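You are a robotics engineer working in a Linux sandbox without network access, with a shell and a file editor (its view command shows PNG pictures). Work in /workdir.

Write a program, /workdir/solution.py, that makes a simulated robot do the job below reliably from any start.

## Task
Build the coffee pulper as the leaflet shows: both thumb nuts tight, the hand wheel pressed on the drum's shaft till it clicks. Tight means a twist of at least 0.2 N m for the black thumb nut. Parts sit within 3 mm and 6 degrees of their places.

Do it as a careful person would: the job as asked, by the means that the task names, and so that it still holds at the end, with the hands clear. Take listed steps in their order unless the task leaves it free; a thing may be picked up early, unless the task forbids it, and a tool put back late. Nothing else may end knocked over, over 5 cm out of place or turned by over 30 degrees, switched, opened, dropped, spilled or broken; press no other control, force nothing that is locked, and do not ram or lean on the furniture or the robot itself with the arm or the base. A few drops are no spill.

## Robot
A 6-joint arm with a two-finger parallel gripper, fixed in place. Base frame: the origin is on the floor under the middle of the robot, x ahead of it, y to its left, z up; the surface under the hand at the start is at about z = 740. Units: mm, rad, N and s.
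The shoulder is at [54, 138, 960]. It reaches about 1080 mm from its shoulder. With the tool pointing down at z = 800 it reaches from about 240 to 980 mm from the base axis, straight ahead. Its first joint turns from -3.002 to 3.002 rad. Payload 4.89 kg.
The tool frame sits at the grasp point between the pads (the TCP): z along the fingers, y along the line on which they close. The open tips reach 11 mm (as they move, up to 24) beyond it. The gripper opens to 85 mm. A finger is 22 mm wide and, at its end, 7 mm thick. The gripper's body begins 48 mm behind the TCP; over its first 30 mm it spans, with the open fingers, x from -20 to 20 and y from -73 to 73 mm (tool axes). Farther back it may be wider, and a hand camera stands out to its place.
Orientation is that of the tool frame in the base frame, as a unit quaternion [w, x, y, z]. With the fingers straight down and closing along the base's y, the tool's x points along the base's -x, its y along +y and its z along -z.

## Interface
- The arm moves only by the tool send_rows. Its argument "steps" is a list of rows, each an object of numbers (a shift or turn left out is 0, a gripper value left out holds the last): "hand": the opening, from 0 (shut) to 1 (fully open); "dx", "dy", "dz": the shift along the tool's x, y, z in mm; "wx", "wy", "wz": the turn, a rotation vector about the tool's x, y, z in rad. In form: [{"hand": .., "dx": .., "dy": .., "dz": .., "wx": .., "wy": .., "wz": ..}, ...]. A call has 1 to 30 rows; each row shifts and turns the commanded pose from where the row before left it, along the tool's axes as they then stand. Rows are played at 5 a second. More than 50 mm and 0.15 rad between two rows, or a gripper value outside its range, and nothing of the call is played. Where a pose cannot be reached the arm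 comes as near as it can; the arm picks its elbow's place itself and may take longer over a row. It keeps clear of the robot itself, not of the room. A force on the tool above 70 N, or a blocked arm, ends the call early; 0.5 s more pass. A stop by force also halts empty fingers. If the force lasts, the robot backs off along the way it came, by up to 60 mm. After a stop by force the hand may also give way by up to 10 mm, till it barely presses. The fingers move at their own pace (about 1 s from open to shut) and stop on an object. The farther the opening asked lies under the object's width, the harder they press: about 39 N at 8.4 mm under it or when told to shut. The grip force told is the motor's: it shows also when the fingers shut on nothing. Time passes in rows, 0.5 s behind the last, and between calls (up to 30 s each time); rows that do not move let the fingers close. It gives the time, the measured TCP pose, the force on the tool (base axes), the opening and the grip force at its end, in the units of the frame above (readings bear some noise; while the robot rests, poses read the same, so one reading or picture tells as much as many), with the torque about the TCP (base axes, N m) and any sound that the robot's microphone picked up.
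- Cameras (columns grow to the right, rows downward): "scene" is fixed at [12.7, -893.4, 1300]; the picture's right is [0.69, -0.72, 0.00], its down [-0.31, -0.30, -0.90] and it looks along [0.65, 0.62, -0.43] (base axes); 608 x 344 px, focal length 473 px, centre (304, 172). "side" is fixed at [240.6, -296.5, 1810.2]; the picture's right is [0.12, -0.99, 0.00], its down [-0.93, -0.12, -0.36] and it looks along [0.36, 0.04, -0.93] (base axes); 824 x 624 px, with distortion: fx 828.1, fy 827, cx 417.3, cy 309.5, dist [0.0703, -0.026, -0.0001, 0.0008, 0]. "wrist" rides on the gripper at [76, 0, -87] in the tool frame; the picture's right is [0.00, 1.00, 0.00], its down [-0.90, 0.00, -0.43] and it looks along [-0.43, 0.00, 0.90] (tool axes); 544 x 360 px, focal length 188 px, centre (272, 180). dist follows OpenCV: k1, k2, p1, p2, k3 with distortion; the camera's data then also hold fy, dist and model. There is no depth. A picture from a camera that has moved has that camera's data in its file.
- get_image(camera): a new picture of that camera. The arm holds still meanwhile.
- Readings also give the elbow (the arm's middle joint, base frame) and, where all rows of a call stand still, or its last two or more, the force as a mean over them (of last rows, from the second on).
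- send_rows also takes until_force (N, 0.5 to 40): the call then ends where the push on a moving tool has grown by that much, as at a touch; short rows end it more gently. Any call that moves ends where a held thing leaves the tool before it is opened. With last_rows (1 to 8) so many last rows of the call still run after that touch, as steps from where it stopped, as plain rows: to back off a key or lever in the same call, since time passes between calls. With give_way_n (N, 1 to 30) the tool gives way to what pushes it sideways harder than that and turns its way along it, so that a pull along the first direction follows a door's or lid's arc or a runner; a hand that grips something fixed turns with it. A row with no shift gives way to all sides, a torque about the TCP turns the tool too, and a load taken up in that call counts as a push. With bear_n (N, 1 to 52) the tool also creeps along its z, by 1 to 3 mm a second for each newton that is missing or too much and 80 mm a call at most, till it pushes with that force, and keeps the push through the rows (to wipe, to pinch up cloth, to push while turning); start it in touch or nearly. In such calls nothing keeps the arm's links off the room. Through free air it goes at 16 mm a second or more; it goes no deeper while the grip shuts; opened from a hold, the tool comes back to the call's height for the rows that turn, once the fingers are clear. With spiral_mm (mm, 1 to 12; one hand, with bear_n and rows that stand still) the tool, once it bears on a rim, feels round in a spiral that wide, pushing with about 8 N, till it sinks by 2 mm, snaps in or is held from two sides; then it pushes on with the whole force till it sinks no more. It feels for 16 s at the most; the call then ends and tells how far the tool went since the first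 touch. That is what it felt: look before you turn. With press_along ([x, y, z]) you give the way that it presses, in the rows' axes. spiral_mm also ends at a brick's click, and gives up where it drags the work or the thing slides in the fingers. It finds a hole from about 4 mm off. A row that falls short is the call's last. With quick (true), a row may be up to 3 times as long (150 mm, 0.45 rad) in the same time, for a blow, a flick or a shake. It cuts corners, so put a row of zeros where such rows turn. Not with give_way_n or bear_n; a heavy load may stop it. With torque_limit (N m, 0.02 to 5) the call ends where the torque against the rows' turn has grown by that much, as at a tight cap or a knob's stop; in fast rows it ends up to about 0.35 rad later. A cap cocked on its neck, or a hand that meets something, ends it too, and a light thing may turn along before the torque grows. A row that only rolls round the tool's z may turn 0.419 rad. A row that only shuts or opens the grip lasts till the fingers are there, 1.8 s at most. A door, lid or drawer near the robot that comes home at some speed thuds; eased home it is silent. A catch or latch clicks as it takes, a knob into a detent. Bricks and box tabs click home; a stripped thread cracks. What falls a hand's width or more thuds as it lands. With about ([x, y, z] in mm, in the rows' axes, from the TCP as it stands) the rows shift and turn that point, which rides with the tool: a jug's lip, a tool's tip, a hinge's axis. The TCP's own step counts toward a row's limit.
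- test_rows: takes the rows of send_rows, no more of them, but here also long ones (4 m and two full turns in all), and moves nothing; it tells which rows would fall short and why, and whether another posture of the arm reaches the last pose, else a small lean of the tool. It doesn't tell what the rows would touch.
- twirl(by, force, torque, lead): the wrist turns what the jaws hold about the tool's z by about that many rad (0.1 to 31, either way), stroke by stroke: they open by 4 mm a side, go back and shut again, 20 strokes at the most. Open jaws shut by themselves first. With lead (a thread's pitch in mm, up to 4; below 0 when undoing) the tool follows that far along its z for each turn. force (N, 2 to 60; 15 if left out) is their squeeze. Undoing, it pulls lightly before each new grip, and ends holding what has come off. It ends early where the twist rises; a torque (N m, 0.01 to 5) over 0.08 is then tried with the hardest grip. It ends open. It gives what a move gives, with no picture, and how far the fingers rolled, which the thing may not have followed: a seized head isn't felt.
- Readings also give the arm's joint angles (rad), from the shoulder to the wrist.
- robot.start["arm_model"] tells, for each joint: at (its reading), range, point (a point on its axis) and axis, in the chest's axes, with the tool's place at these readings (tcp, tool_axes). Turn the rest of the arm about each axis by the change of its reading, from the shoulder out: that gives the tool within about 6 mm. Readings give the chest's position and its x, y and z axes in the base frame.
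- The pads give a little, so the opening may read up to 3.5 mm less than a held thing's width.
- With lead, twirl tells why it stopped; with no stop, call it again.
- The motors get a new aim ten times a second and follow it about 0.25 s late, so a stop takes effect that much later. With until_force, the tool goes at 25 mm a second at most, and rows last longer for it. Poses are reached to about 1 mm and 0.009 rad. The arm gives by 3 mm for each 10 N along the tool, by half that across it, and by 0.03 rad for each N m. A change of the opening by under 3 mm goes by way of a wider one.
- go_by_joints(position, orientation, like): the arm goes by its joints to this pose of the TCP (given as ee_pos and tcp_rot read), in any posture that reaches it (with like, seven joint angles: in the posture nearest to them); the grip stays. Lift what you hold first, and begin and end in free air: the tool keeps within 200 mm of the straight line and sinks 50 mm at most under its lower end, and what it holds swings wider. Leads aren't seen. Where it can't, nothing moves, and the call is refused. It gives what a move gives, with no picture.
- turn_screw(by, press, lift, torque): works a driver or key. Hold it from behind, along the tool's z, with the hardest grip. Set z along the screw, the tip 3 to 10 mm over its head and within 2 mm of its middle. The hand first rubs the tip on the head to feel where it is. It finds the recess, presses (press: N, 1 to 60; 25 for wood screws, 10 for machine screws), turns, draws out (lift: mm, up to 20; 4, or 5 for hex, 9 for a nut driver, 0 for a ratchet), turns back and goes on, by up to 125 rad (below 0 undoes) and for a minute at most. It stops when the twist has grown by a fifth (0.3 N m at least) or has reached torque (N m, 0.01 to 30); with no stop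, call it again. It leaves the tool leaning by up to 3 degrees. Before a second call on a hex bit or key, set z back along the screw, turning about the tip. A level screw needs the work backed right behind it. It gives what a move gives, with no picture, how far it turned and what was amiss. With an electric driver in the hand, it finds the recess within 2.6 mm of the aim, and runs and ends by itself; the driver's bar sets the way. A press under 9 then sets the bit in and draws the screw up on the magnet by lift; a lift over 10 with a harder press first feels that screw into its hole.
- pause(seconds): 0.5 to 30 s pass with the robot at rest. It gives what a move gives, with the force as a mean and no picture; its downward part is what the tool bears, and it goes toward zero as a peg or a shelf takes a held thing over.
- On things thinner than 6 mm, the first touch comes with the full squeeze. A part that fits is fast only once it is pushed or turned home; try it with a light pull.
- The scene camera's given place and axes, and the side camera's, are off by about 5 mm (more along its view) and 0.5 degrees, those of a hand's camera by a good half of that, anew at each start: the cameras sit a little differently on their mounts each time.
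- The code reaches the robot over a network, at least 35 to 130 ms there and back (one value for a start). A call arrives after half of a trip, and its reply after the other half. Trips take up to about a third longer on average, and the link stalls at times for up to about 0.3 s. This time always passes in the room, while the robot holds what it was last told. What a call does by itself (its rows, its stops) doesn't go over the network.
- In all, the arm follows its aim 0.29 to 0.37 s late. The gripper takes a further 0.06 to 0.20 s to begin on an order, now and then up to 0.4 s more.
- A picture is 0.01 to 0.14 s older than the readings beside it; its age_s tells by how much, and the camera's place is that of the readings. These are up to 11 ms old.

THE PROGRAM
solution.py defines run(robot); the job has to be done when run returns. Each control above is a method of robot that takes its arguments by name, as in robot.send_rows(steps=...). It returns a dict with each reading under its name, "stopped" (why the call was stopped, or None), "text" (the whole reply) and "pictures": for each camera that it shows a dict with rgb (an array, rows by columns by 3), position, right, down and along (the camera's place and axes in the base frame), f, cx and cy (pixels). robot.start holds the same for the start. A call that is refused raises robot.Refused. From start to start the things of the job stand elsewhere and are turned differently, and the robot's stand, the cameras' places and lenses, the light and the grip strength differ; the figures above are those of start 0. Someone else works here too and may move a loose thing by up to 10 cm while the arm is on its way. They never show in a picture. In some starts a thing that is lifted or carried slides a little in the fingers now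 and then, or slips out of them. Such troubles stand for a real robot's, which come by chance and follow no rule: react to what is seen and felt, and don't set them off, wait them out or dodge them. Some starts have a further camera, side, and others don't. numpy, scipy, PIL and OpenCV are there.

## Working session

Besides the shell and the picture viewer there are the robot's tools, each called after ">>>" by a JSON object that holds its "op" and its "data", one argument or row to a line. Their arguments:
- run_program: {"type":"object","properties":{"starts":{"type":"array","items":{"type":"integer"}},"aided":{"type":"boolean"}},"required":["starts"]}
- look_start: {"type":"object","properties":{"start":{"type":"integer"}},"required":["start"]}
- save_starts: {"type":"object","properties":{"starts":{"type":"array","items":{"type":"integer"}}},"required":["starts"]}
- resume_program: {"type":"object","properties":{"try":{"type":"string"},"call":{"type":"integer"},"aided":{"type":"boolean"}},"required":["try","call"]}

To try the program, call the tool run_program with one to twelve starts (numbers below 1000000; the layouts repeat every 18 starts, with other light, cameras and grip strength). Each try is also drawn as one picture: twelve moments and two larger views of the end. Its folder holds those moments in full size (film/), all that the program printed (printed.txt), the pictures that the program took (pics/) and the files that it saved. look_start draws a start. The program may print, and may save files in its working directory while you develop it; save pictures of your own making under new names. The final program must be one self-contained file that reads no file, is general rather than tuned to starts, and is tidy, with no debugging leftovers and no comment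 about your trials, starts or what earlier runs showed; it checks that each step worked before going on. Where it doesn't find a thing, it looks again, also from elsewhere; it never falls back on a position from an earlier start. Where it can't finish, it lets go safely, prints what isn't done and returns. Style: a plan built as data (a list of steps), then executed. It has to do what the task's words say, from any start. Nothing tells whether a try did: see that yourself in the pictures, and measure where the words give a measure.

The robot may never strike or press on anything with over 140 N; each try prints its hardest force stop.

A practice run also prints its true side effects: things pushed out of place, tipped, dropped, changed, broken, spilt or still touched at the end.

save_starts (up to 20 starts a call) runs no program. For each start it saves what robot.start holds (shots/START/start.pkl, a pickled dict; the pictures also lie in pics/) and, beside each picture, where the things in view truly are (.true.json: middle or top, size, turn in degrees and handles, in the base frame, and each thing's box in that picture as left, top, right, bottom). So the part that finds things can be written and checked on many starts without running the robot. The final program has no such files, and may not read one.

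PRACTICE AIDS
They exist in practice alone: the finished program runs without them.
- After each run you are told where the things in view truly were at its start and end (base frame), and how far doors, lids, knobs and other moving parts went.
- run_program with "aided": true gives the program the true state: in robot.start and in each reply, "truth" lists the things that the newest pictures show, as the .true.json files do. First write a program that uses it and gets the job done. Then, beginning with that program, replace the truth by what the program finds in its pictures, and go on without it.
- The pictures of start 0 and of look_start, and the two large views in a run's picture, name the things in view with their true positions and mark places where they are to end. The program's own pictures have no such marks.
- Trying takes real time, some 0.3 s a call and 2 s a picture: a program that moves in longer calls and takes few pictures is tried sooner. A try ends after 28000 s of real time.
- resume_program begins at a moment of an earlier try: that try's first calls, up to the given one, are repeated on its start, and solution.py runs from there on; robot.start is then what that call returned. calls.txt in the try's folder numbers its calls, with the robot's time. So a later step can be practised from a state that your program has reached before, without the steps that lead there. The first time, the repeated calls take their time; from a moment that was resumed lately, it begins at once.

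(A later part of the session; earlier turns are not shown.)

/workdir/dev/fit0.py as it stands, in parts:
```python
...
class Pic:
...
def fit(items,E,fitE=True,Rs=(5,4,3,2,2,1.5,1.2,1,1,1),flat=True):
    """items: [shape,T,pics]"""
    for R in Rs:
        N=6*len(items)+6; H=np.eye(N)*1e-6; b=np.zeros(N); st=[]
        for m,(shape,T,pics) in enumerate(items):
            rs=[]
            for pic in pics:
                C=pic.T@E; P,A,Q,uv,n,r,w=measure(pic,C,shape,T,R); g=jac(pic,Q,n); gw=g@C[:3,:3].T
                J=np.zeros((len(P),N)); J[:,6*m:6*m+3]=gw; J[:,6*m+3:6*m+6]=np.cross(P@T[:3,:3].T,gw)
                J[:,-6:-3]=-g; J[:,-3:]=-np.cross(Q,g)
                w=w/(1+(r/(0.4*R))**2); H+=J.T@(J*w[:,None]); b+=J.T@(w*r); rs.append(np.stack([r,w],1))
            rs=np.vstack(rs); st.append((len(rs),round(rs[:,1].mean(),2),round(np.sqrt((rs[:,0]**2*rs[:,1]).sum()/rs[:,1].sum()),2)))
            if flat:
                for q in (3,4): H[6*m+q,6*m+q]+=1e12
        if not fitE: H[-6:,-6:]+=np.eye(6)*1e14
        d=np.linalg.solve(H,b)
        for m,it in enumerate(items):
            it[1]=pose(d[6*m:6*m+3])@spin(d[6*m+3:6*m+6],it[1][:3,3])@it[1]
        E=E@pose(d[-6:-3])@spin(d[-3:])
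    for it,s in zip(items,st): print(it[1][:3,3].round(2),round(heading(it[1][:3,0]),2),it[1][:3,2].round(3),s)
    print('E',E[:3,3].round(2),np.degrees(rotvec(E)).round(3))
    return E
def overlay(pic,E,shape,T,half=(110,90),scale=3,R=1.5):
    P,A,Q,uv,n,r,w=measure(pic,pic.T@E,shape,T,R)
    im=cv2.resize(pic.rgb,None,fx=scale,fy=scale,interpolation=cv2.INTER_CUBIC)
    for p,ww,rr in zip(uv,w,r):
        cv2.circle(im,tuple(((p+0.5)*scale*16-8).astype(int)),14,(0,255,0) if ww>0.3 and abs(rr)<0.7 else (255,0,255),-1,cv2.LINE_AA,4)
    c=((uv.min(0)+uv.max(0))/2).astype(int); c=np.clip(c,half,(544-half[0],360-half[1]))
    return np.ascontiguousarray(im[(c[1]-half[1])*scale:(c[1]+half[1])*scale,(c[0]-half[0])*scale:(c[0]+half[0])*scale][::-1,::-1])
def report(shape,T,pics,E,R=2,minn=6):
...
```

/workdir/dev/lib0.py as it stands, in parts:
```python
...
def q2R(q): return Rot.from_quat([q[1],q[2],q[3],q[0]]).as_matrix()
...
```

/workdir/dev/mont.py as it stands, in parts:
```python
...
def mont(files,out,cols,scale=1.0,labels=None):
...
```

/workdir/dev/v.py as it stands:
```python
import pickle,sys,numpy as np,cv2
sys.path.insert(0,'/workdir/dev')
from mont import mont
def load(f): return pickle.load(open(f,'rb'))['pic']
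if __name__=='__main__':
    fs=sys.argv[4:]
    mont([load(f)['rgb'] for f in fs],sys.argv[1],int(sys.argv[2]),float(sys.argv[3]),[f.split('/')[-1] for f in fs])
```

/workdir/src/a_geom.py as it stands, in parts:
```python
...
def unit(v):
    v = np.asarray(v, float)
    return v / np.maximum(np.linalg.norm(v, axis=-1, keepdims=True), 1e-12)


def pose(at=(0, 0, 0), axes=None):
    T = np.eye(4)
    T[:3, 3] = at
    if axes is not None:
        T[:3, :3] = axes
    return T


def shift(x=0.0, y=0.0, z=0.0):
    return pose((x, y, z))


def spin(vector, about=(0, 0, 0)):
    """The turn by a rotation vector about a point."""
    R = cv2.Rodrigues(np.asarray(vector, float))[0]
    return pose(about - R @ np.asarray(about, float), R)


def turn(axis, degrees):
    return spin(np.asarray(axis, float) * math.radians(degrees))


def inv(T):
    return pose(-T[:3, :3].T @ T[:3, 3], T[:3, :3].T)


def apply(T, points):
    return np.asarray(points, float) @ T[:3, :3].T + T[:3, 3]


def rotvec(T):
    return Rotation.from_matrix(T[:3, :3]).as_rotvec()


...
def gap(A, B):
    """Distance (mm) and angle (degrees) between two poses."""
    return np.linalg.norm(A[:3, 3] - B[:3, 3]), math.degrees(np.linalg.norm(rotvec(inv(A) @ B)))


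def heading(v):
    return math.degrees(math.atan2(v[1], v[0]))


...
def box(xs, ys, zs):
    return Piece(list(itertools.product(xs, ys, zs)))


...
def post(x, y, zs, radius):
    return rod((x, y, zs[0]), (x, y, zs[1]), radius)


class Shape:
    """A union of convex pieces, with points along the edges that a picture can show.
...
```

>>> {"op": "run_program", "data": {
  "starts": [0]
}}

```text
start 0: the program ran to its end; ended at 91 s after 96 calls; force stops 2, the hardest at 70 N; side effects: none; picture: runs/004_start0/film.png
truly, at the start (base frame, mm): pulper frame middle [569.0, -200.0, 799.0], turned 36.0 degrees; copper drum middle [651.0, 49.0, 777.0], turned -175.0 degrees; breast plate middle [738.0, 62.0, 785.0], turned -85.0 degrees; bean chute middle [556.0, 37.0, 769.0], turned -85.0 degrees; bearing cap middle [750.0, -260.0, 746.0], turned 38.0 degrees; bearing cap middle [627.0, -578.0, 755.0], turned -102.0 degrees; cherry hopper middle [767.0, -556.0, 778.0], turned 24.0 degrees; black thumb nut middle [517.0, -452.0, 752.0], turned 144.0 degrees; black thumb nut middle [539.0, -366.0, 752.0], turned 42.0 degrees; hand wheel middle [609.0, -446.0, 775.0], turned -93.0 degrees; left coffee pulper parts board middle [642.0, 54.0, 753.0], turned -85.0 degrees; yellow face cloth middle [706.0, 263.0, 760.0], its own corners [[608.0, 277.0, 743.0], [685.0, 205.0, 743.0], [879.0, 282.0, 743.0], [675.0, 373.0, 745.0]], 34% lying open
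truly, at the end (base frame, mm): pulper frame middle [569.0, -200.0, 799.0], turned 36.0 degrees; copper drum middle [651.0, 49.0, 777.0], turned -175.0 degrees; breast plate middle [738.0, 62.0, 785.0], turned -85.0 degrees; bean chute middle [556.0, 37.0, 769.0], turned -85.0 degrees; bearing cap middle [750.0, -260.0, 746.0], turned 38.0 degrees; bearing cap middle [627.0, -578.0, 755.0], turned -102.0 degrees; cherry hopper middle [767.0, -556.0, 778.0], turned 24.0 degrees; black thumb nut middle [517.0, -452.0, 752.0], turned 144.0 degrees; black thumb nut middle [539.0, -366.0, 752.0], turned 42.0 degrees; hand wheel middle [609.0, -446.0, 775.0], turned -93.0 degrees; right coffee pulper parts board middle [672.0, -504.0, 744.0], turned -93.0 degrees; red sock middle [694.0, -699.0, 742.0], its own corners (two of the hem, then the upper outer ends) [[552.0, -667.0, 744.0], [689.0, -766.0, 742.0], [847.0, -688.0, 743.0], [817.0, -636.0, 745.0]], the middle of its top edge [666.0, -695.0, 741.0], 100% lying open; red sock middle [694.0, -703.0, 748.0], its own corners (two of the hem, then the upper outer ends) [[553.0, -671.0, 752.0], [689.0, -769.0, 748.0], [846.0, -691.0, 751.0], [818.0, -643.0, 756.0]], the middle of its top edge [666.0, -699.0, 746.0], 100% lying open
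move 1.3 [538.0, 34.4, 1095.1] [0.0, 0.0, 1.0, 0.002] [0.2, -0.9, -0.2] 85.1 None
zero 2.2 [538.1, 34.9, 1095.0] [0.0, 0.0, 1.0, 0.0] [-0.6, 0.6, 0.1] 85.1 None
move 3.5 [537.0, -85.8, 1092.2] [0.0, 0.0, 1.0, 0.002] [-0.7, -1.2, -0.1] 85.1 None
zero 4.5 [537.1, -85.3, 1092.3] [0.0, 0.0, 1.0, 0.0] [-0.1, -0.1, 0.1] 85.1 None
move 5.9 [538.7, -202.4, 1092.4] [0.0, 0.0, 1.0, 0.001] [0.2, 0.6, -0.3] 85.1 None
zero 6.8 [538.7, -202.5, 1092.3] [0.0, 0.0, 1.0, 0.0] [-0.2, 0.9, 0.3] 85.1 None
pause 8.4 [538.7, -202.5, 1092.3] [0.0, 0.0, 1.0, 0.0] [-0.5, -0.3, -0.2] 85.1 None
small 9.4 [538.7, -202.5, 1092.3] [0.0, 0.0, 1.0, 0.0] [0.0, -0.6, 0.0] 85.1 None
small 10.3 [538.7, -202.5, 1092.3] [0.0, 0.0, 1.0, 0.0] [0.3, 0.2, -0.4] 85.1 None
small 11.2 [537.7, -203.4, 1092.2] [0.0, 0.0, 1.0, 0.0] [0.4, -0.4, -0.7] 85.1 None
small 12.1 [537.8, -203.4, 1092.2] [0.0, 0.0, 1.0, 0.0] [0.4, 0.2, 0.0] 85.1 None
fast 13.4 [538.8, -204.1, 1030.6] [0.0, 0.21, 0.978, 0.0] [-0.7, 0.7, -0.1] 85.1 None
fast 14.7 [536.7, -203.8, 1090.5] [0.002, 0.408, 0.913, -0.002] [0.5, -0.4, 0.0] 85.1 None
fast 16.1 [537.7, -203.3, 1031.0] [-0.002, 0.589, 0.808, -0.001] [-0.2, -0.4, 1.2] 85.1 None
zero 17.2 [537.7, -203.3, 1031.2] [-0.001, 0.588, 0.809, -0.001] [-0.2, 0.1, 0.4] 85.1 None
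w 67.0 [399.8, -59.7, 802.8] [-0.003, 0.001, 1.0, 0.0] [0.6, 0.1, 0.6] 85.1 None
w 69.3 [399.7, -59.6, 802.8] [0.001, 0.001, 1.0, -0.003] [-0.5, -0.3, 1.1] 70.7 None
w 71.5 [399.7, -59.6, 802.8] [0.001, 0.001, 1.0, -0.003] [0.2, 0.8, 0.5] 56.3 None
w 73.8 [399.7, -59.6, 802.8] [0.001, 0.001, 1.0, -0.003] [0.3, -0.1, 0.3] 40.5 None
w 76.2 [399.7, -59.6, 802.8] [0.001, 0.001, 1.0, -0.003] [1.1, 0.1, 0.0] 26.3 None
w 78.3 [399.7, -59.6, 802.8] [0.001, 0.001, 1.0, -0.003] [0.0, 0.1, 0.0] 14.7 None
w 80.7 [399.7, -59.6, 802.8] [0.001, 0.001, 1.0, -0.003] [-0.4, -0.5, -0.1] 0.0 None
STOPPED stopped in row 6: the force on the tool passed its limit at 70 N (the readings are from after the stop); the commanded pose is now the measured one
STOPPED stopped in row 6: the force on the tool passed its limit at 70 N (the readings are from after the stop); the commanded pose is now the measured one
```

View /workdir/runs/004_start0/film.png

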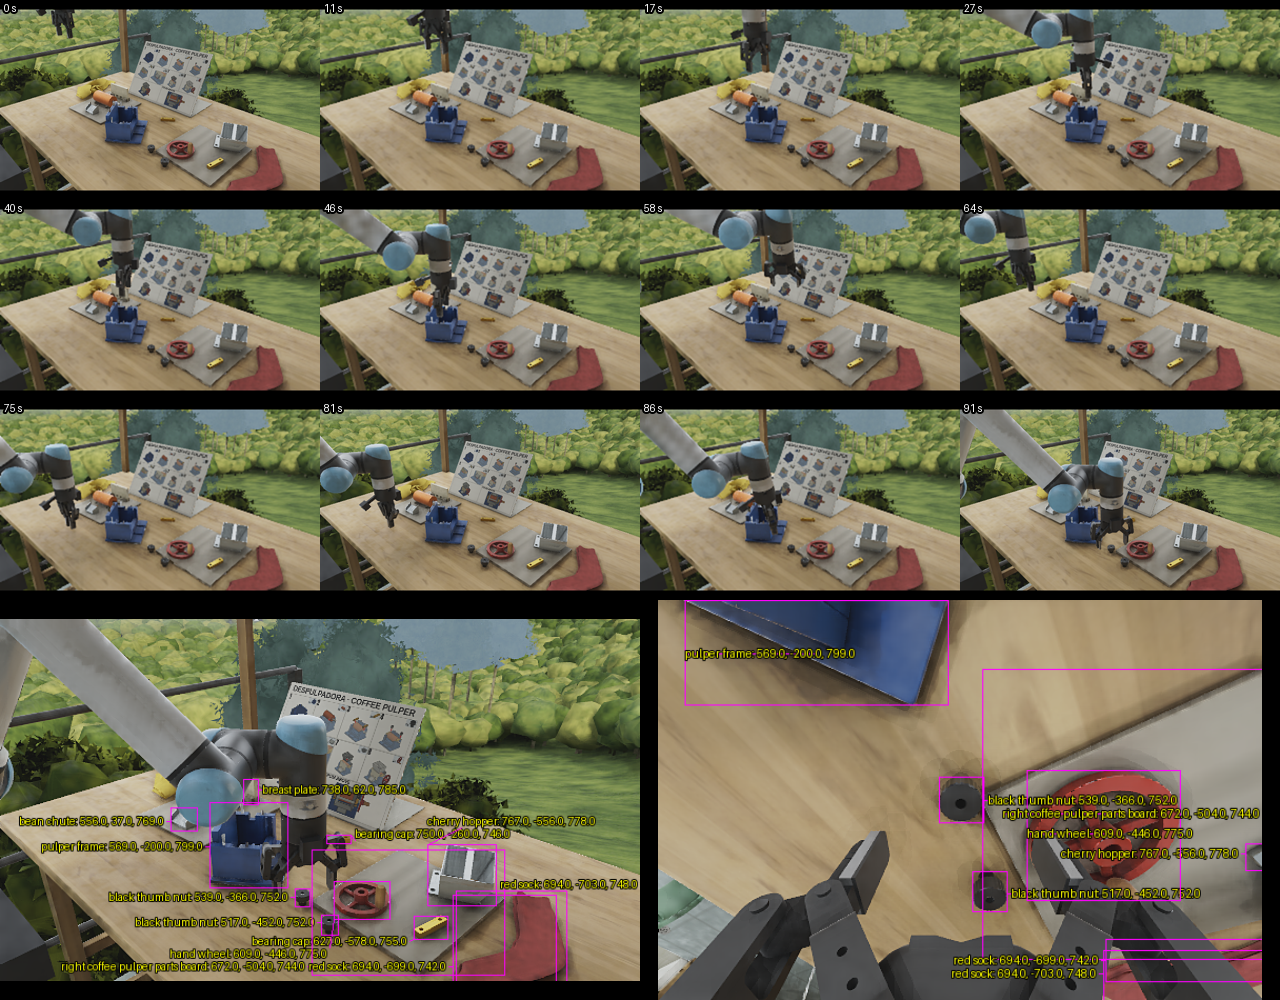

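```bash
cd /workdir; tail -14 runs/004_start0/calls.txt; python3 - <<'E'
import pickle
for k in range(1,5):
    d=pickle.load(open(f'runs/004_start0/nut{k}.pkl','rb'));print(d['ee'],d['q'])
E
```

```text
83 79.8 s send_rows
84 80.7 s send_rows
85 80.8 s get_image
86 80.9 s get_image
87 81.0 s get_image
88 82.5 s send_rows
89 84.3 s send_rows
90 84.4 s get_image
91 86.2 s send_rows
92 86.3 s get_image
93 89.6 s send_rows
94 89.7 s get_image
95 91.2 s send_rows
96 91.3 s get_image
[496.6, -225.8, 853.9] [-0.005, -0.002, 1.0, 0.012]
[516.7, -291.2, 832.3] [0.074, 0.258, 0.963, -0.027]
[541.9, -361.0, 804.3] [0.085, 0.853, 0.493, -0.152]
[529.8, -381.9, 790.1] [0.002, 0.866, 0.501, -0.001]
```

```bash
cd /workdir
python3 - <<'E'
s=open('/workdir/dev/fit0.py').read()
s=s.replace("        if not fitE:","        e=np.r_[E[:3,3],rotvec(E)]; W=np.array([1/9]*3+[1/0.005**2]*3)*3; H[-6:,-6:]+=np.diag(W); b[-6:]-=W*e\n        if not fitE:")
s=s.replace("for q in (3,4): H","for q in ((2,3,4) if flat==2 else (3,4)): H").replace("round(rs[:,1].mean(),2),round(np.sqrt((rs[:,0]**2*rs[:,1]).sum()/rs[:,1].sum()),2)","float(round(rs[:,1].mean(),2)),float(round(np.sqrt((rs[:,0]**2*rs[:,1]).sum()/rs[:,1].sum()),2))")
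open('/workdir/dev/fit0.py','w').write(s)
E
cat > dev/f1.py <<'E'
exec(open('/workdir/dev/fit0.py').read())
def frame_shape():
    p=[box((-84,84),(-70,70),(0,6)),box((-60,60),(54,66),(6,102)),box((-60,60),(-28,-10),(6,30))]
    for s in (1,-1):
        p+=[box((60*s,74*s),(-28,13),(6,78)),box((60*s,74*s),(27,66),(6,78)),box((60*s,74*s),(13,27),(6,66)),
            post(67*s,42,(78,102),3),post(67*s,-2,(78,87),3),post(28*s,60,(102,116),4),box((29*s,33*s),(-68,-28),(6,12)),
            box((53*s,60*s),(-28,-25),(30,78)),box((53*s,60*s),(-13,-10),(30,78))]
    p+=[box((-29,29),(-68,-64),(6,12))]
    return Shape(p)
F=frame_shape()
pics=[Pic(load(f'/workdir/runs/002_start0/frame{k}.pkl')) for k in range(7)]+[Pic(load(f'/workdir/runs/004_start0/fr{k}.pkl')) for k in range(19)]
it=[[F,shift(569,-200,740)@turn(Z,36),pics]]
E=fit(it,np.eye(4),flat=1)
report(F,it[0][1],pics,E,R=2,minn=25)
for p in pics:
    i2=[[F,it[0][1].copy(),[p]]]
    import io,contextlib
    with contextlib.redirect_stdout(io.StringIO()): fit(i2,E,False,(2,1.5,1,1),flat=1)
    print((i2[0][1]-it[0][1])[:3,3].round(1),round(heading(i2[0][1][:3,0]),1),end='; ')
mont([overlay(pics[k],E,F,it[0][1],(135,100),3) for k in (7,12,14,20)],'/workdir/dev/m.png',2)
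E
python3 dev/f1.py
```

```text
[ 569.43 -200.4   741.14] 36.5 [ 0. -0.  1.] (28133, 0.26, 0.51)
E [-0.38  1.44 -1.25] [ 0.005  0.037 -0.144]
x| y=-70.0+1.4 z=0.0? 719 ;  x| y=-70.0+1.2 z=6.0+0.2 1115 ;  x| y=-68.0-0.7 z=6.0? 269 ;  x| y=-68.0-0.8 z=12.0-2.2 544 ;  x| y=-64.0+1.9 z=6.0? 240 ;  x| y=-64.0-0.8 z=12.0+1.8 489 ;  x| y=-28.0+1.2 z=6.0? 587 ;  x| y=-28.0+1.9 z=12.0? 26 ;  x| y=-28.0-0.8 z=30.0+0.2 887 ;  x| y=-28.0-0.4 z=78.0-0.4 273 ;  x| y=-25.0-0.2 z=78.0+0.5 101 ;  x| y=-13.0-1.2 z=78.0-0.4 97 ;  x| y=-10.0-0.3 z=6.0? 379 ;  x| y=-10.0-0.3 z=30.0+0.7 894 ;  x| y=-10.0-0.3 z=78.0-0.3 96 ;  x| y=13.0+0.1 z=66.0? 49 ;  x| y=13.0-1.6 z=78.0+1.4 149 ;  x| y=27.0-1.2 z=66.0? 80 ;  x| y=27.0+0.4 z=78.0+1.1 150 ;  x| y=54.0+0.2 z=6.0? 603 ;  x| y=54.0-0.7 z=102.0+0.4 913 ;  x| y=66.0+1.6 z=6.0? 336 ;  x| y=66.0+1.1 z=78.0-0.4 115 ;  x| y=66.0+1.1 z=102.0-1.0 763 ;  x| y=70.0+0.9 z=0.0? 389 ;  x| y=70.0+0.8 z=6.0? 394 ;  y| x=-84.0-0.0 z=0.0? 45 ;  y| x=-84.0-0.6 z=6.0-0.6 362 ;  y| x=-74.0-0.5 z=6.0? 89 ;  y| x=-74.0-1.4 z=66.0? 59 ;  y| x=-74.0+0.3 z=78.0-0.2 515 ;  y| x=-64.0-0.2 z=78.0? 45 ;  y| x=-64.0-0.0 z=87.0? 25 ;  y| x=-60.0-0.8 z=6.0? 361 ;  y| x=-60.0-0.8 z=66.0? 82 ;  y| x=-60.0+0.3 z=78.0+0.5 418 ;  y| x=-60.0+0.7 z=102.0-0.1 93 ;  y| x=-33.0+1.8 z=6.0? 37 ;  y| x=-33.0+0.2 z=12.0+2.9 262 ;  y| x=-29.0-0.2 z=6.0? 219 ;  y| x=-29.0+1.0 z=12.0? 256 ;  y| x=29.0-0.1 z=6.0? 176 ;  y| x=29.0-0.5 z=12.0+3.1 252 ;  y| x=33.0-0.2 z=6.0? 71 ;  y| x=33.0+0.0 z=12.0? 258 ;  y| x=53.0-0.3 z=78.0? 38 ;  y| x=60.0+0.1 z=6.0? 313 ;  y| x=60.0+0.1 z=66.0? 58 ;  y| x=60.0-0.1 z=78.0+0.3 483 ;  y| x=60.0-0.3 z=102.0+0.7 74 ;  y| x=64.0+0.5 z=78.0? 42 ;  y| x=74.0+0.8 z=6.0? 88 ;  y| x=74.0-0.6 z=66.0-0.9 67 ;  y| x=74.0-0.2 z=78.0-0.3 489 ;  y| x=84.0-0.2 z=0.0? 45 ;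  y| x=84.0+0.4 z=6.0+1.0 450 ;  z| x=-74.0-0.8 y=-28.0+0.2 278 ;  z| x=-74.0+0.7 y=66.0+1.6 160 ;  z| x=-60.0+0.0 y=-25.0-0.8 142 ;  z| x=-60.0? y=-13.0-1.1 156 ;  z| x=-60.0+0.0 y=-10.0-0.1 208 ;  z| x=-60.0-0.6 y=13.0+0.1 72 ;  z| x=-60.0-0.6 y=27.0-1.3 85 ;  z| x=-60.0+0.1 y=54.0+0.4 322 ;  z| x=-60.0+0.5 y=66.0+0.6 53 ;  z| x=-53.0+0.0 y=-28.0+2.8 328 ;  z| x=-53.0-0.2 y=-25.0+0.1 346 ;  z| x=-53.0-0.2 y=-13.0-1.5 312 ;  z| x=-53.0-0.7 y=-10.0-0.4 326 ;  z| x=53.0+0.0 y=-28.0+1.3 236 ;  z| x=53.0-0.3 y=-25.0-1.2 277 ;  z| x=53.0-1.3 y=-13.0+0.4 214 ;  z| x=53.0-0.5 y=-10.0-0.9 270 ;  z| x=60.0+0.4 y=-25.0? 81 ;  z| x=60.0-0.1 y=-10.0+0.1 113 ;  z| x=60.0+0.3 y=13.0? 50 ;  z| x=60.0+0.1 y=27.0-0.5 42 ;  z| x=60.0-0.6 y=54.0+0.2 356 ;  z| x=60.0+0.3 y=66.0+0.5 44 ;  z| x=74.0+0.3 y=-28.0+0.4 239 ;  z| x=74.0-0.5 y=27.0-0.2 63 ;  z| x=74.0-0.8 y=66.0+1.4 135 ;  
[ 0.1 -0.2  0.7] 36.4; [-0.1  1.2  2.1] 36.7; [-0.4  0.4  0.4] 36.5; [-1.1  0.4  1.6] 36.5; [-0.  -0.1  1. ] 36.6; [ 0.2  0.3 -0.3] 36.6; [ 0.2 -0.1  0.4] 36.6; [ 0.   0.2 -0.5] 36.5; [-0.3  0.1 -0.6] 36.5; [-0.4 -0.  -0.5] 36.4; [-0.2  0.2 -0.4] 36.5; [-0.2  0.  -0.4] 36.5; [ 0.   0.2 -0.5] 36.4; [ 0.   0.1 -0.5] 36.4; [ 0.   0.2 -0.3] 36.5; [-0.1  0.1 -0.5] 36.5; [-0.1  0.2 -0.6] 36.5; [ 0.3 -0.5 -0.1] 36.7; [-0.3  0.2  0.3] 36.6; [-0.3  0.1  0.4] 36.5; [ 0.4 -0.5 -0.1] 36.5; [-0.2  0.7  1.9] 36.3; [0.4 0.1 0.2] 36.6; [0.1 0.1 0.8] 36.4; [ 0.1 -0.   0.6] 36.4; [-0.5  0.1 -0.8] 36.3; 
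```

View /workdir/dev/m.png

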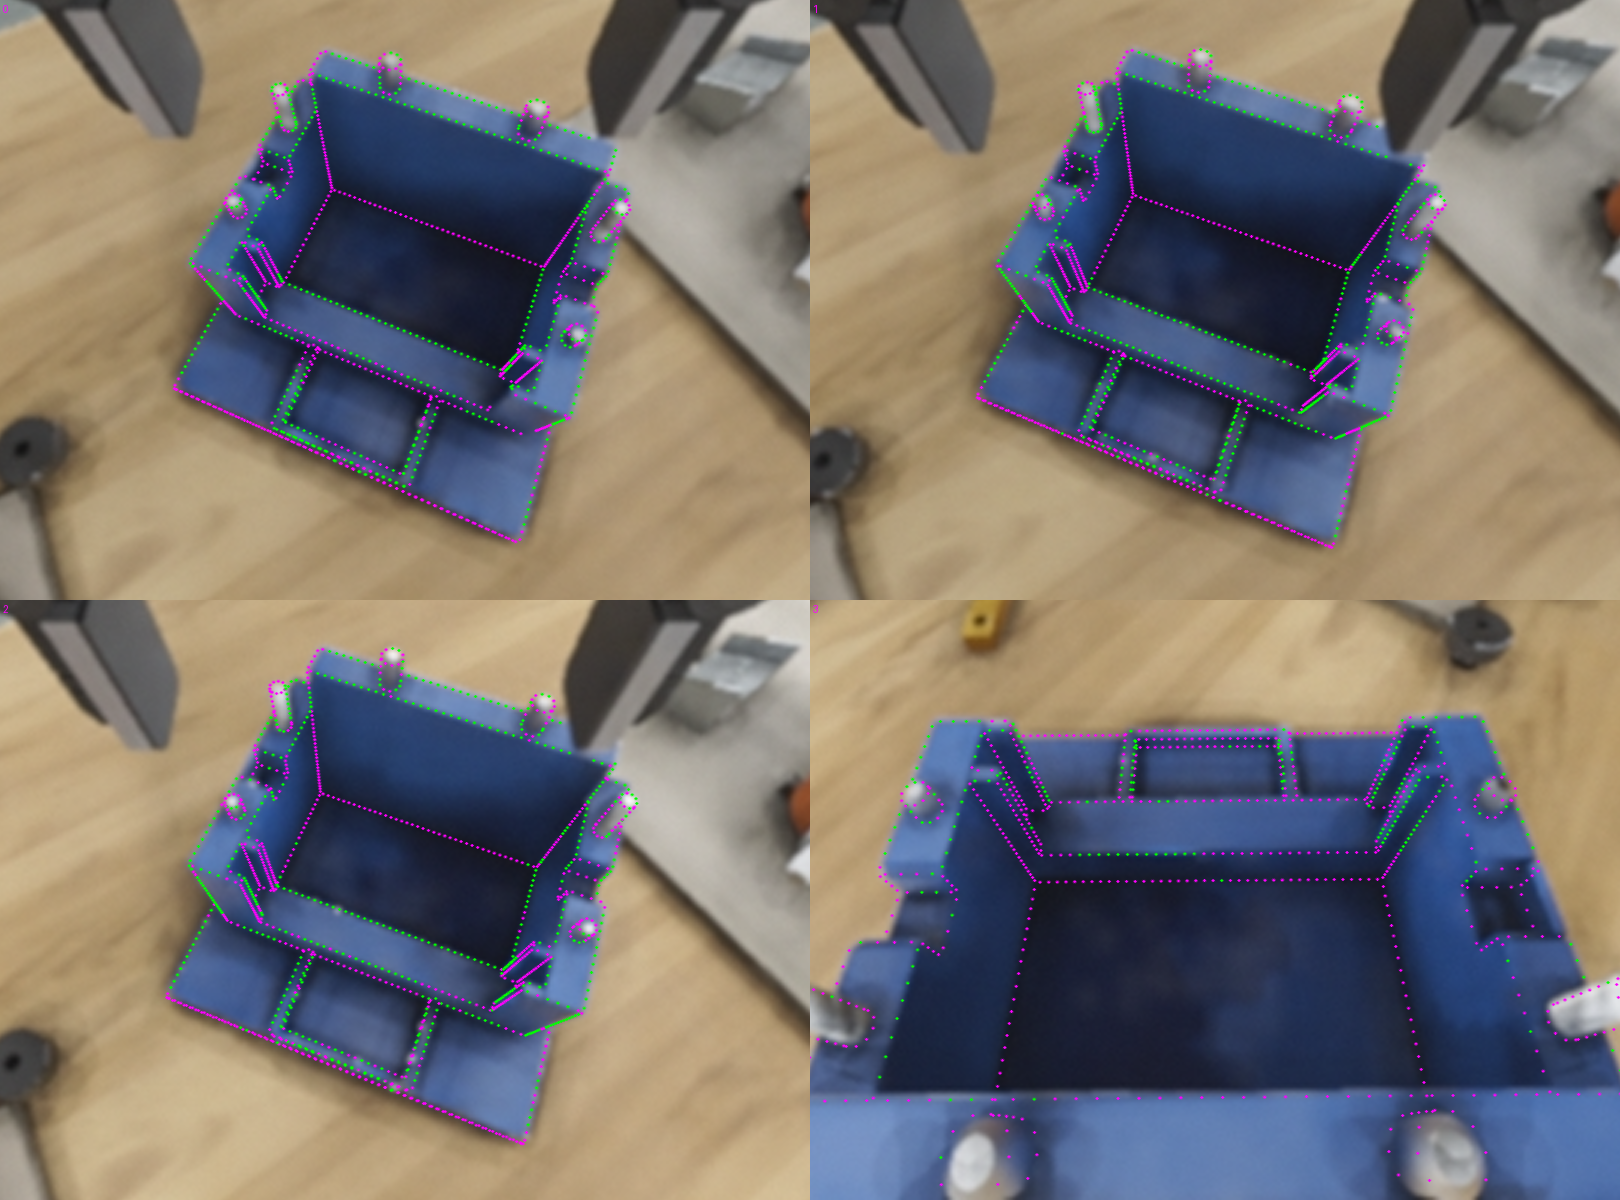

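```bash
cd /workdir; python3 - <<'E'
import pickle
for k in (0,1,5,7,9,10):
    d=pickle.load(open(f'runs/004_start0/fr{k}.pkl','rb'));print(d['ee'],d['q'])
E
cat dev/lib0.py > solution.py; cat >> solution.py <<'E'
def run(robot):
    p=np.array(robot.start['ee_pos']);R=q2R(robot.start['tcp_rot'])
    def go(n,rows,**kw):
        nonlocal p,R
        r=robot.send_rows(steps=rows,**kw)
        for w in rows:
            p=p+R@[w.get('dx',0),w.get('dy',0),w.get('dz',0)]; R=R@Rot.from_rotvec([w.get('wx',0),w.get('wy',0),w.get('wz',0)]).as_matrix()
        print(n,r['t'],(r['ee_pos']-p).round(1),(Rot.from_matrix(q2R(r['tcp_rot'])@R.T).as_rotvec()*1000).round(0),r['stopped'] or '')
        return r
    go('down',[dict(dz=40)]*4)
    for i in range(8): go('z.25',[dict(dz=0.25)])
    for i in range(8): go('y.5',[dict(dy=0.5)])
    for i in range(6): go('x1',[dict(dx=1)])
    for i in range(6): go('z2',[dict(dz=2*(-1)**i)])
    for i in range(6): go('z10',[dict(dz=10*(-1)**i)])
    for i in range(4): go('z10uf',[dict(dz=5*(-1)**i)]*2,until_force=5)
    for i in range(6): go('y.3uf',[dict(dy=0.3)],until_force=5)
    for i in range(4): go('z10slow',[dict(dz=0.5*(-1)**i)]*20)
    for i in range(4): go('gw',[dict(dz=5*(-1)**i)]*2,give_way_n=5)
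    for i in range(4): go('y.3gw',[dict(dy=0.3)],give_way_n=5)
    for i in range(4): go('wz',[dict(wz=0.05)])
    for i in range(3): go('zero',[dict(wz=0.0)])
    for i in range(6): r=go('y40',[dict(dy=40*(-1)**i),{},{}])
E
```

```text
[568.1, -203.0, 930.1] [-0.004, 0.962, -0.272, 0.003]
[568.1, -204.1, 928.2] [-0.002, 0.962, -0.272, 0.006]
[567.7, -212.1, 924.4] [-0.01, 0.96, -0.281, 0.001]
[564.5, -215.1, 924.7] [-0.013, 0.958, -0.285, 0.004]
[564.6, -217.0, 923.7] [-0.019, 0.957, -0.289, 0.002]
[557.4, -184.2, 880.8] [-0.112, 0.451, 0.884, 0.058]
```

>>> {"op": "run_program", "data": {
  "starts": [0]
}}

```text
start 0: the program ran to its end; ended at 84 s after 70 calls; force stops 0; side effects: none; picture: runs/005_start0/film.png
truly, at the start (base frame, mm): pulper frame middle [569.0, -200.0, 799.0], turned 36.0 degrees; copper drum middle [651.0, 49.0, 777.0], turned -175.0 degrees; breast plate middle [738.0, 62.0, 785.0], turned -85.0 degrees; bean chute middle [556.0, 37.0, 769.0], turned -85.0 degrees; bearing cap middle [750.0, -260.0, 746.0], turned 38.0 degrees; bearing cap middle [627.0, -578.0, 755.0], turned -102.0 degrees; cherry hopper middle [767.0, -556.0, 778.0], turned 24.0 degrees; black thumb nut middle [517.0, -452.0, 752.0], turned 144.0 degrees; black thumb nut middle [539.0, -366.0, 752.0], turned 42.0 degrees; hand wheel middle [609.0, -446.0, 775.0], turned -93.0 degrees; left coffee pulper parts board middle [642.0, 54.0, 753.0], turned -85.0 degrees; yellow face cloth middle [706.0, 263.0, 760.0], its own corners [[608.0, 277.0, 743.0], [685.0, 205.0, 743.0], [879.0, 282.0, 743.0], [675.0, 373.0, 745.0]], 34% lying open
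truly, at the end (base frame, mm): pulper frame middle [569.0, -200.0, 799.0], turned 36.0 degrees; copper drum middle [651.0, 49.0, 777.0], turned -175.0 degrees; breast plate middle [738.0, 62.0, 785.0], turned -85.0 degrees; bean chute middle [556.0, 37.0, 769.0], turned -85.0 degrees; bearing cap middle [750.0, -260.0, 746.0], turned 38.0 degrees; bearing cap middle [627.0, -578.0, 755.0], turned -102.0 degrees; cherry hopper middle [767.0, -556.0, 778.0], turned 24.0 degrees; black thumb nut middle [517.0, -452.0, 752.0], turned 144.0 degrees; black thumb nut middle [539.0, -366.0, 752.0], turned 42.0 degrees; hand wheel middle [609.0, -446.0, 775.0], turned -93.0 degrees; left coffee pulper parts board middle [642.0, 54.0, 753.0], turned -85.0 degrees; yellow face cloth middle [706.0, 263.0, 760.0], its own corners [[608.0, 277.0, 743.0], [685.0, 205.0, 743.0], [879.0, 282.0, 743.0], [675.0, 373.0, 745.0]], 34% lying open
-1.  -0.9  1. ] [0. 0. 0.] 
z.25 6.1 [-1.  -0.9  1.2] [0. 0. 0.] 
z.25 7.0 [-0.3 -0.2  0.5] [0. 0. 0.] 
z.25 7.9 [-0.3 -0.2  0.8] [0. 0. 0.] 
z.25 8.8 [-1.   0.6  1. ] [0. 0. 0.] 
y.5 9.7 [-1.   0.1  0.9] [0. 0. 0.] 
y.5 10.7 [-0.3  0.2  0.9] [0. 0. 0.] 
y.5 11.6 [-1.   0.5 -0.1] [0. 0. 0.] 
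y.5 12.5 [-1.   0.  -0.1] [0. 0. 0.] 
y.5 13.4 [-0.3  0.   0. ] [0. 0. 0.] 
y.5 14.3 [-0.9  0.2  0.1] [0. 0. 0.] 
y.5 15.2 [-0.1  0.8 -0.1] [0. 0. 0.] 
y.5 16.1 [-0.1  0.2  0. ] [0. 0. 0.] 
x1 17.1 [0.6 0.1 0.9] [0. 0. 0.] 
x1 18.0 [0.  0.2 0.8] [0. 0. 0.] 
x1 18.9 [-0.1  0.   0.9] [0. 0. 0.] 
x1 19.8 [0.8 0.  0.8] [0. 0. 0.] 
x1 20.7 [0.2 0.2 0.9] [0. 0. 0.] 
x1 21.6 [ 0.3 -1.   0.9] [0. 0. 0.] 
z2 22.5 [-0.6  0.2  0.9] [0. 0. 0.] 
z2 23.4 [-0.4  0.   0. ] [0. 0. 0.] 
z2 24.4 [0.3 1.  0.7] [0. 0. 0.] 
z2 25.3 [0.4 1.  0.3] [0. 0. 0.] 
z2 26.2 [ 0.2  0.8 -0.3] [0. 0. 0.] 
z2 27.1 [0.2 0.8 0. ] [0. 0. 0.] 
z10 28.0 [0.3 0.8 0.3] [0. 0. 0.] 
z10 28.9 [0.4 0.9 1.4] [0. 0. 0.] 
z10 29.9 [0.3 0.9 0.8] [0. 0. 0.] 
z10 30.8 [-0.4  0.2  1.3] [0. 0. 0.] 
z10 31.7 [0.2 1.  0.4] [0. 0. 0.] 
z10 32.6 [0.2 0.7 0.5] [0. 0. 0.] 
z10uf 33.7 [-0.6  0.2  0.3] [0. 0. 0.] 
z10uf 34.8 [-0.3  0.3  1.2] [0. 0. 0.] 
z10uf 35.9 [-1.2  1.   0. ] [0. 0. 0.] 
z10uf 37.1 [-0.7  0.2  0.1] [0. 0. 0.] 
y.3uf 38.0 [0.  0.8 0.3] [0. 0. 0.] 
y.3uf 38.9 [0.  0.5 0.3] [0. 0. 0.] 
y.3uf 39.8 [0.  0.2 0.3] [0. 0. 0.] 
y.3uf 40.7 [-0.6  0.5  0.4] [0. 0. 0.] 
y.3uf 41.6 [-0.6  0.2  0.4] [0. 0. 0.] 
y.3uf 42.5 [-0.6 -0.1  0.4] [0. 0. 0.] 
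z10slow 47.3 [-0.1  0.6 -0.3] [0. 0. 0.] 
z10slow 52.0 [ 0.2 -0.7  0.6] [0. 0. 0.] 
z10slow 56.7 [-0.3  0.3  0.8] [0. 0. 0.] 
z10slow 61.4 [-0.1 -0.   0.1] [0. 0. 0.] 
gw 62.5 [-0.2 -0.   0.1] [0. 0. 0.] 
gw 63.6 [-0.2  0.1  0.4] [0. 0. 0.] 
gw 64.7 [-0.2  0.1  0.3] [0. 0. 0.] 
gw 65.9 [0.  0.2 0.3] [0. 0. 0.] 
y.3gw 66.8 [ 0.  -0.1  0.2] [0. 0. 0.] 
y.3gw 67.7 [ 0.  -0.4  0.2] [0. 0. 0.] 
y.3gw 68.6 [ 0.5 -0.1  0.2] [0. 0. 0.] 
y.3gw 69.5 [ 0.5 -0.5  0.2] [0. 0. 0.] 
wz 70.4 [ 0.4 -0.4  0.2] [0. 0. 2.] 
wz 71.4 [ 0.4 -0.4  0.2] [ 0.  0. -4.] 
wz 72.3 [ 0.4 -0.4  0.2] [ 0.  0. -2.] 
wz 73.2 [ 0.4 -0.4  0.2] [ 0.  0. -0.] 
zero 74.1 [ 0.4 -0.3  0.2] [ 0.  0. -0.] 
zero 75.0 [ 0.4 -0.4  0.2] [ 0.  0. -0.] 
zero 75.9 [ 0.4 -0.4  0.2] [ 0.  0. -0.] 
y40 77.2 [ 1.8 -1.5  1.5] [ 0.  0. -0.] 
y40 78.5 [ 1.2 -1.1  0.9] [0. 0. 2.] 
y40 79.9 [ 0.5 -0.5  1.3] [0. 0. 2.] 
y40 81.2 [0.1 1.  0.2] [ 0.  0. -0.] 
y40 82.5 [-0.1  0.2  0.6] [0. 0. 2.] 
y40 83.8 [-1.6  1.9  0.6] [ 0.  0. -0.]
```

```bash
cd /workdir; cat runs/005_start0/printed.txt | head -30
```

```text
down 1.5 [-0.2 -1.7  2.2] [0. 2. 0.] 
z.25 2.4 [-0.9 -0.9  1.2] [0. 0. 0.] 
z.25 3.3 [-1.  -0.9  1.5] [0. 0. 0.] 
z.25 4.2 [-1.  -0.9  0.8] [0. 0. 0.] 
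z.25 5.2 [-1.  -0.9  1. ] [0. 0. 0.] 
z.25 6.1 [-1.  -0.9  1.2] [0. 0. 0.] 
z.25 7.0 [-0.3 -0.2  0.5] [0. 0. 0.] 
z.25 7.9 [-0.3 -0.2  0.8] [0. 0. 0.] 
z.25 8.8 [-1.   0.6  1. ] [0. 0. 0.] 
y.5 9.7 [-1.   0.1  0.9] [0. 0. 0.] 
y.5 10.7 [-0.3  0.2  0.9] [0. 0. 0.] 
y.5 11.6 [-1.   0.5 -0.1] [0. 0. 0.] 
y.5 12.5 [-1.   0.  -0.1] [0. 0. 0.] 
y.5 13.4 [-0.3  0.   0. ] [0. 0. 0.] 
y.5 14.3 [-0.9  0.2  0.1] [0. 0. 0.] 
y.5 15.2 [-0.1  0.8 -0.1] [0. 0. 0.] 
y.5 16.1 [-0.1  0.2  0. ] [0. 0. 0.] 
x1 17.1 [0.6 0.1 0.9] [0. 0. 0.] 
x1 18.0 [0.  0.2 0.8] [0. 0. 0.] 
x1 18.9 [-0.1  0.   0.9] [0. 0. 0.] 
x1 19.8 [0.8 0.  0.8] [0. 0. 0.] 
x1 20.7 [0.2 0.2 0.9] [0. 0. 0.] 
x1 21.6 [ 0.3 -1.   0.9] [0. 0. 0.] 
z2 22.5 [-0.6  0.2  0.9] [0. 0. 0.] 
z2 23.4 [-0.4  0.   0. ] [0. 0. 0.] 
z2 24.4 [0.3 1.  0.7] [0. 0. 0.] 
z2 25.3 [0.4 1.  0.3] [0. 0. 0.] 
z2 26.2 [ 0.2  0.8 -0.3] [0. 0. 0.] 
z2 27.1 [0.2 0.8 0. ] [0. 0. 0.] 
z10 28.0 [0.3 0.8 0.3] [0. 0. 0.] 
```

```bash
cd /workdir; python3 - <<'E'
import re,numpy as np
L=open('runs/005_start0/printed.txt').read().strip().split('\n')
mv=[(0,0,-160)]+[(0,0,-.25)]*8+[(0,.5,0)]*8+[(-1,0,0)]*6+[(0,0,-2*(-1)**i) for i in range(6)]+[(0,0,-10*(-1)**i) for i in range(10)]+[(0,.3,0)]*6+[(0,0,-10*(-1)**i) for i in range(8)]+[(0,.3,0)]*4
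p=np.array([538.2,155.6,1093.0]);out=[]
for l,m in zip(L,mv):
    p=p+m; e=np.array([float(x) for x in re.findall(r'\[(.*?)\]',l)[0].split()]); q=p+e
    out.append(q)
out=np.array(out)
for a in (45,):
    c,s=np.cos(np.radians(a)),np.sin(np.radians(a))
    print(' | '.join('%.1f %.1f %.1f'%(c*q[0]+s*q[1]-485,-s*q[0]+c*q[1]+266,q[2]-930) for q in out))
E
```

```text
4.2 -5.6 5.2 | 4.3 -4.5 4.0 | 4.2 -4.5 4.0 | 4.2 -4.5 3.0 | 4.2 -4.5 3.0 | 4.2 -4.5 3.0 | 5.2 -4.5 2.0 | 5.2 -4.5 2.0 | 5.3 -3.4 2.0 | 5.3 -3.4 1.9 | 6.2 -3.5 1.9 | 6.3 -2.4 0.9 | 6.3 -2.4 0.9 | 7.1 -2.6 1.0 | 7.2 -1.6 1.1 | 8.6 -1.4 0.9 | 8.5 -1.5 1.0 | 8.2 -1.4 1.9 | 7.1 -0.2 1.8 | 6.2 0.5 1.9 | 6.2 0.6 1.8 | 5.2 1.8 1.9 | 3.7 1.6 1.9 | 3.9 3.1 -0.1 | 3.9 2.8 1.0 | 5.1 3.0 -0.3 | 5.2 3.0 1.3 | 4.9 3.0 -1.3 | 4.9 3.0 1.0 | 5.0 2.9 -8.7 | 5.1 2.9 2.4 | 5.0 3.0 -8.2 | 4.0 3.0 2.3 | 5.0 3.1 -8.6 | 4.8 2.9 1.5 | 3.9 3.1 -8.7 | 4.2 3.0 2.2 | 4.0 4.1 -9.0 | 3.8 3.2 1.1 | 5.0 3.3 1.3 | 5.0 3.3 1.3 | 5.0 3.3 1.3 | 5.0 4.2 1.4 | 5.0 4.2 1.4 | 5.0 4.2 1.4 | 5.8 4.3 -9.3 | 5.1 3.2 1.6 | 5.4 4.2 -8.2 | 5.4 3.9 1.1 | 5.3 3.9 -8.9 | 5.4 4.0 1.4 | 5.4 4.0 -8.7 | 5.6 3.9 1.3 | 5.6 3.9 1.2 | 5.6 3.9 1.2 | 6.4 4.0 1.2 | 6.3 3.9 1.2
```

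```bash
cd /workdir
cat > src/d_arm.py <<'E'


# ---------------------------------------------------------------- the arm

DOWN = pose(axes=np.diag([-1.0, 1.0, -1.0]))
FULL_OPEN = 85.0


class Kinematics:
    """The arm with its elbow up: three parallel joints between a base joint and two wrist joints."""

    def __init__(self, start):
        model = start["arm_model"]
        p, axis = np.array(model["point"]), np.array(model["axis"])
        self.base = pose(start["chest position"], np.array(start["chest axes"]).T) @ pose(p[0])
        self.upper = np.linalg.norm(np.cross(p[3] - p[1], axis[1]))
        self.fore = np.linalg.norm(np.cross(p[4] - p[3], axis[1]))
        self.aside = (p[5] - p[0]) @ axis[1]
        self.ahead = (p[5] - p[6]) @ axis[5]
        self.hand = (model["tcp"] - p[5]) @ axis[6]
        self.low, self.high = np.delete(model["range"], 2, axis=0).T + np.array([[1], [-1]]) * 0.16
        self.low[4], self.high[4] = 0.3, math.pi - 0.3

    def joints(self, T):
        """The joint angles for a tool pose, or None if it is out of reach."""
        T = inv(self.base) @ T
        wrist = T[:3, 3] - self.hand * T[:3, 2]
        far = math.hypot(*wrist[:2])
        if far < self.aside + 120:
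            return None
        q1 = math.atan2(wrist[1], wrist[0]) - math.asin(self.aside / far)
        M = spin(-q1 * Z) @ T @ DOWN
        pitch = math.atan2(M[0, 2], M[2, 2])
        out = math.sqrt(far ** 2 - self.aside ** 2) - self.ahead * math.cos(pitch)
        up = wrist[2] + self.ahead * math.sin(pitch)
        bend = (out ** 2 + up ** 2 - self.upper ** 2 - self.fore ** 2) / (2 * self.upper * self.fore)
        if abs(bend) > 1:
            return None
        q3 = math.acos(bend)
        q2 = math.atan2(out, up) - math.atan2(self.fore * math.sin(q3), self.upper + self.fore * bend)
        q = np.array([q1, q2, q3, q2 + q3 - pitch, math.acos(-np.clip(M[1, 2], -1, 1)), -math.atan2(M[1, 0], M[1, 1])])
        q[4] = math.pi - q[4]
        return q if np.all(q > self.low) and np.all(q < self.high) else None

    def chain(self, q):
        """The tool pose for joint angles, and the points: elbow, forearm's end, first and second wrist joint."""
        plane = self.base @ spin(q[0] * Z)
        elbow = self.upper * np.array([math.sin(q[1]), 0, math.cos(q[1])])
        end = elbow + self.fore * np.array([math.sin(q[1] + q[2]), 0, math.cos(q[1] + q[2])])
        first = plane @ pose(end + self.aside * Y) @ spin((q[1] + q[2] - q[3]) * Y)
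        second = first @ shift(x=self.ahead) @ spin((math.pi / 2 - q[4]) * X) @ spin(-q[5] * Z)
        points = np.vstack([apply(plane, [elbow, end]), first[:3, 3], second[:3, 3]])
        return second @ DOWN @ shift(z=self.hand), points


def blend(A, B, count):
    """Poses on the straight way from A to B, without A."""
    w = rotvec(inv(A) @ B)
    return [pose(A[:3, 3] + s * (B - A)[:3, 3], (A @ spin(s * w))[:3, :3]) for s in np.arange(1, count + 1) / count]


class Arm:
    """Moves the tool, and keeps the commanded pose (aim) beside the measured one (at)."""

    def __init__(self, robot):
        self.robot = robot
        self.kin = Kinematics(robot.start)
        self.opening = FULL_OPEN
        self.read(robot.start)
        self.aim = self.at

    def read(self, reply):
        w, x, y, z = reply["tcp_rot"]
        self.reply = reply
        self.at = pose(reply["ee_pos"], Rotation.from_quat([x, y, z, w]).as_matrix())
        self.force = np.array(reply["force"])
        self.width = reply["grip_width"]

    def follow(self, path, **options):
        """Plays a list of poses as rows. Returns why the arm stopped, or None."""
        for first in range(0, len(path), 30):
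            rows = []
            for T in path[first:first + 30]:
                step = inv(self.aim) @ T
                values = [*step[:3, 3], *rotvec(step), self.opening / FULL_OPEN]
                rows.append(dict(zip(("dx", "dy", "dz", "wx", "wy", "wz", "hand"), map(float, values))))
                self.aim = T
            self.read(self.robot.send_rows(steps=rows, **options))
            off, angle = gap(self.aim, self.at)
            if self.reply["stopped"] or "bear_n" in options or "give_way_n" in options or off > 8 or angle > 4:
                self.aim = self.at
            if self.reply["stopped"]:
                return self.reply["stopped"]
        return None

    def line(self, T, step=40.0, **options):
        far, angle = gap(self.aim, T)
        return self.follow(blend(self.aim, T, max(1, math.ceil(far / step), math.ceil(angle / 8))), **options)

    def sweep(self, A, B):
        """The poses from A to B when all joints move evenly, or None if either is out of reach."""
        qa, qb = self.kin.joints(A), self.kin.joints(B)
        if qa is None or qb is None:
            return None
        count = 1
        while True:
            path = [A] + [self.kin.chain(qa + s * (qb - qa))[0] for s in np.arange(1, count) / count] + [B]
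            over = max(np.max(np.divide(gap(a, b), (45, 8))) for a, b in zip(path, path[1:]))
            if over <= 1 and np.abs(qb - qa).max() < 0.2 * count:
                return path[1:]
            count = max(count + 1, math.ceil(count * over))

    def grip(self, opening):
        self.opening = float(np.clip(opening, 0, FULL_OPEN))
        return self.follow([self.aim] * 2)
E
python3 - <<'E'
import pickle
exec(open('/workdir/src/a_geom.py').read()+open('/workdir/src/d_arm.py').read())
for s in (0,2,5,11):
    st=pickle.load(open(f'/workdir/shots/{s}/start.pkl','rb'))
    class R: start=st
    a=Arm(R); k=a.kin; q=k.joints(a.at); print(k.upper,k.fore,k.aside,k.ahead,k.hand,q.round(3),st['joint angles'],gap(k.chain(q)[0],a.at))
T=a.at@turn(unit([1,2,3]),40); q=k.joints(T); print(q,gap(k.chain(q)[0],T))
E
```

```text
425.0273544736834 391.99452182394043 133.98746999999997 100.00305000000003 242.00000000000003 [ 0.045 -0.01   1.709  1.698  1.571  0.045] [0.045, -0.01, 0.0, 1.709, 1.698, 1.571, 0.045] (np.float64(2.010510926574357e-05), 2.787943151548183e-17)
425.02244043615394 391.99368308510276 134.01044 99.99823999999998 242.1 [-1.462 -0.087  1.933  1.846  1.571 -1.462] [-1.461, -0.087, 0.0, 1.932, 1.847, 1.571, -1.461] (np.float64(2.360884497795176e-13), 0.0)
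425.0239374693326 392.05077020560947 133.9952 100.03205999999996 242.00961 [1.289 0.023 1.686 1.709 1.571 1.289] [1.29, 0.023, 0.0, 1.686, 1.709, 1.571, 1.29] (np.float64(1.4210854715202004e-14), 0.0)
425.0252425343191 392.0452179558577 133.97376 99.95592 242.0259 [-1.08   0.073  1.847  1.92   1.571 -1.082] [-1.08, 0.073, 0.0, 1.847, 1.92, 1.571, -1.08] (np.float64(2.0681454367272672e-05), 8.389677537234401e-15)
[-0.91111532  0.21387729  1.68478469  1.70037573  1.20758436 -0.30850766] (np.float64(171.97319480486865), 41.621025469567556)
```

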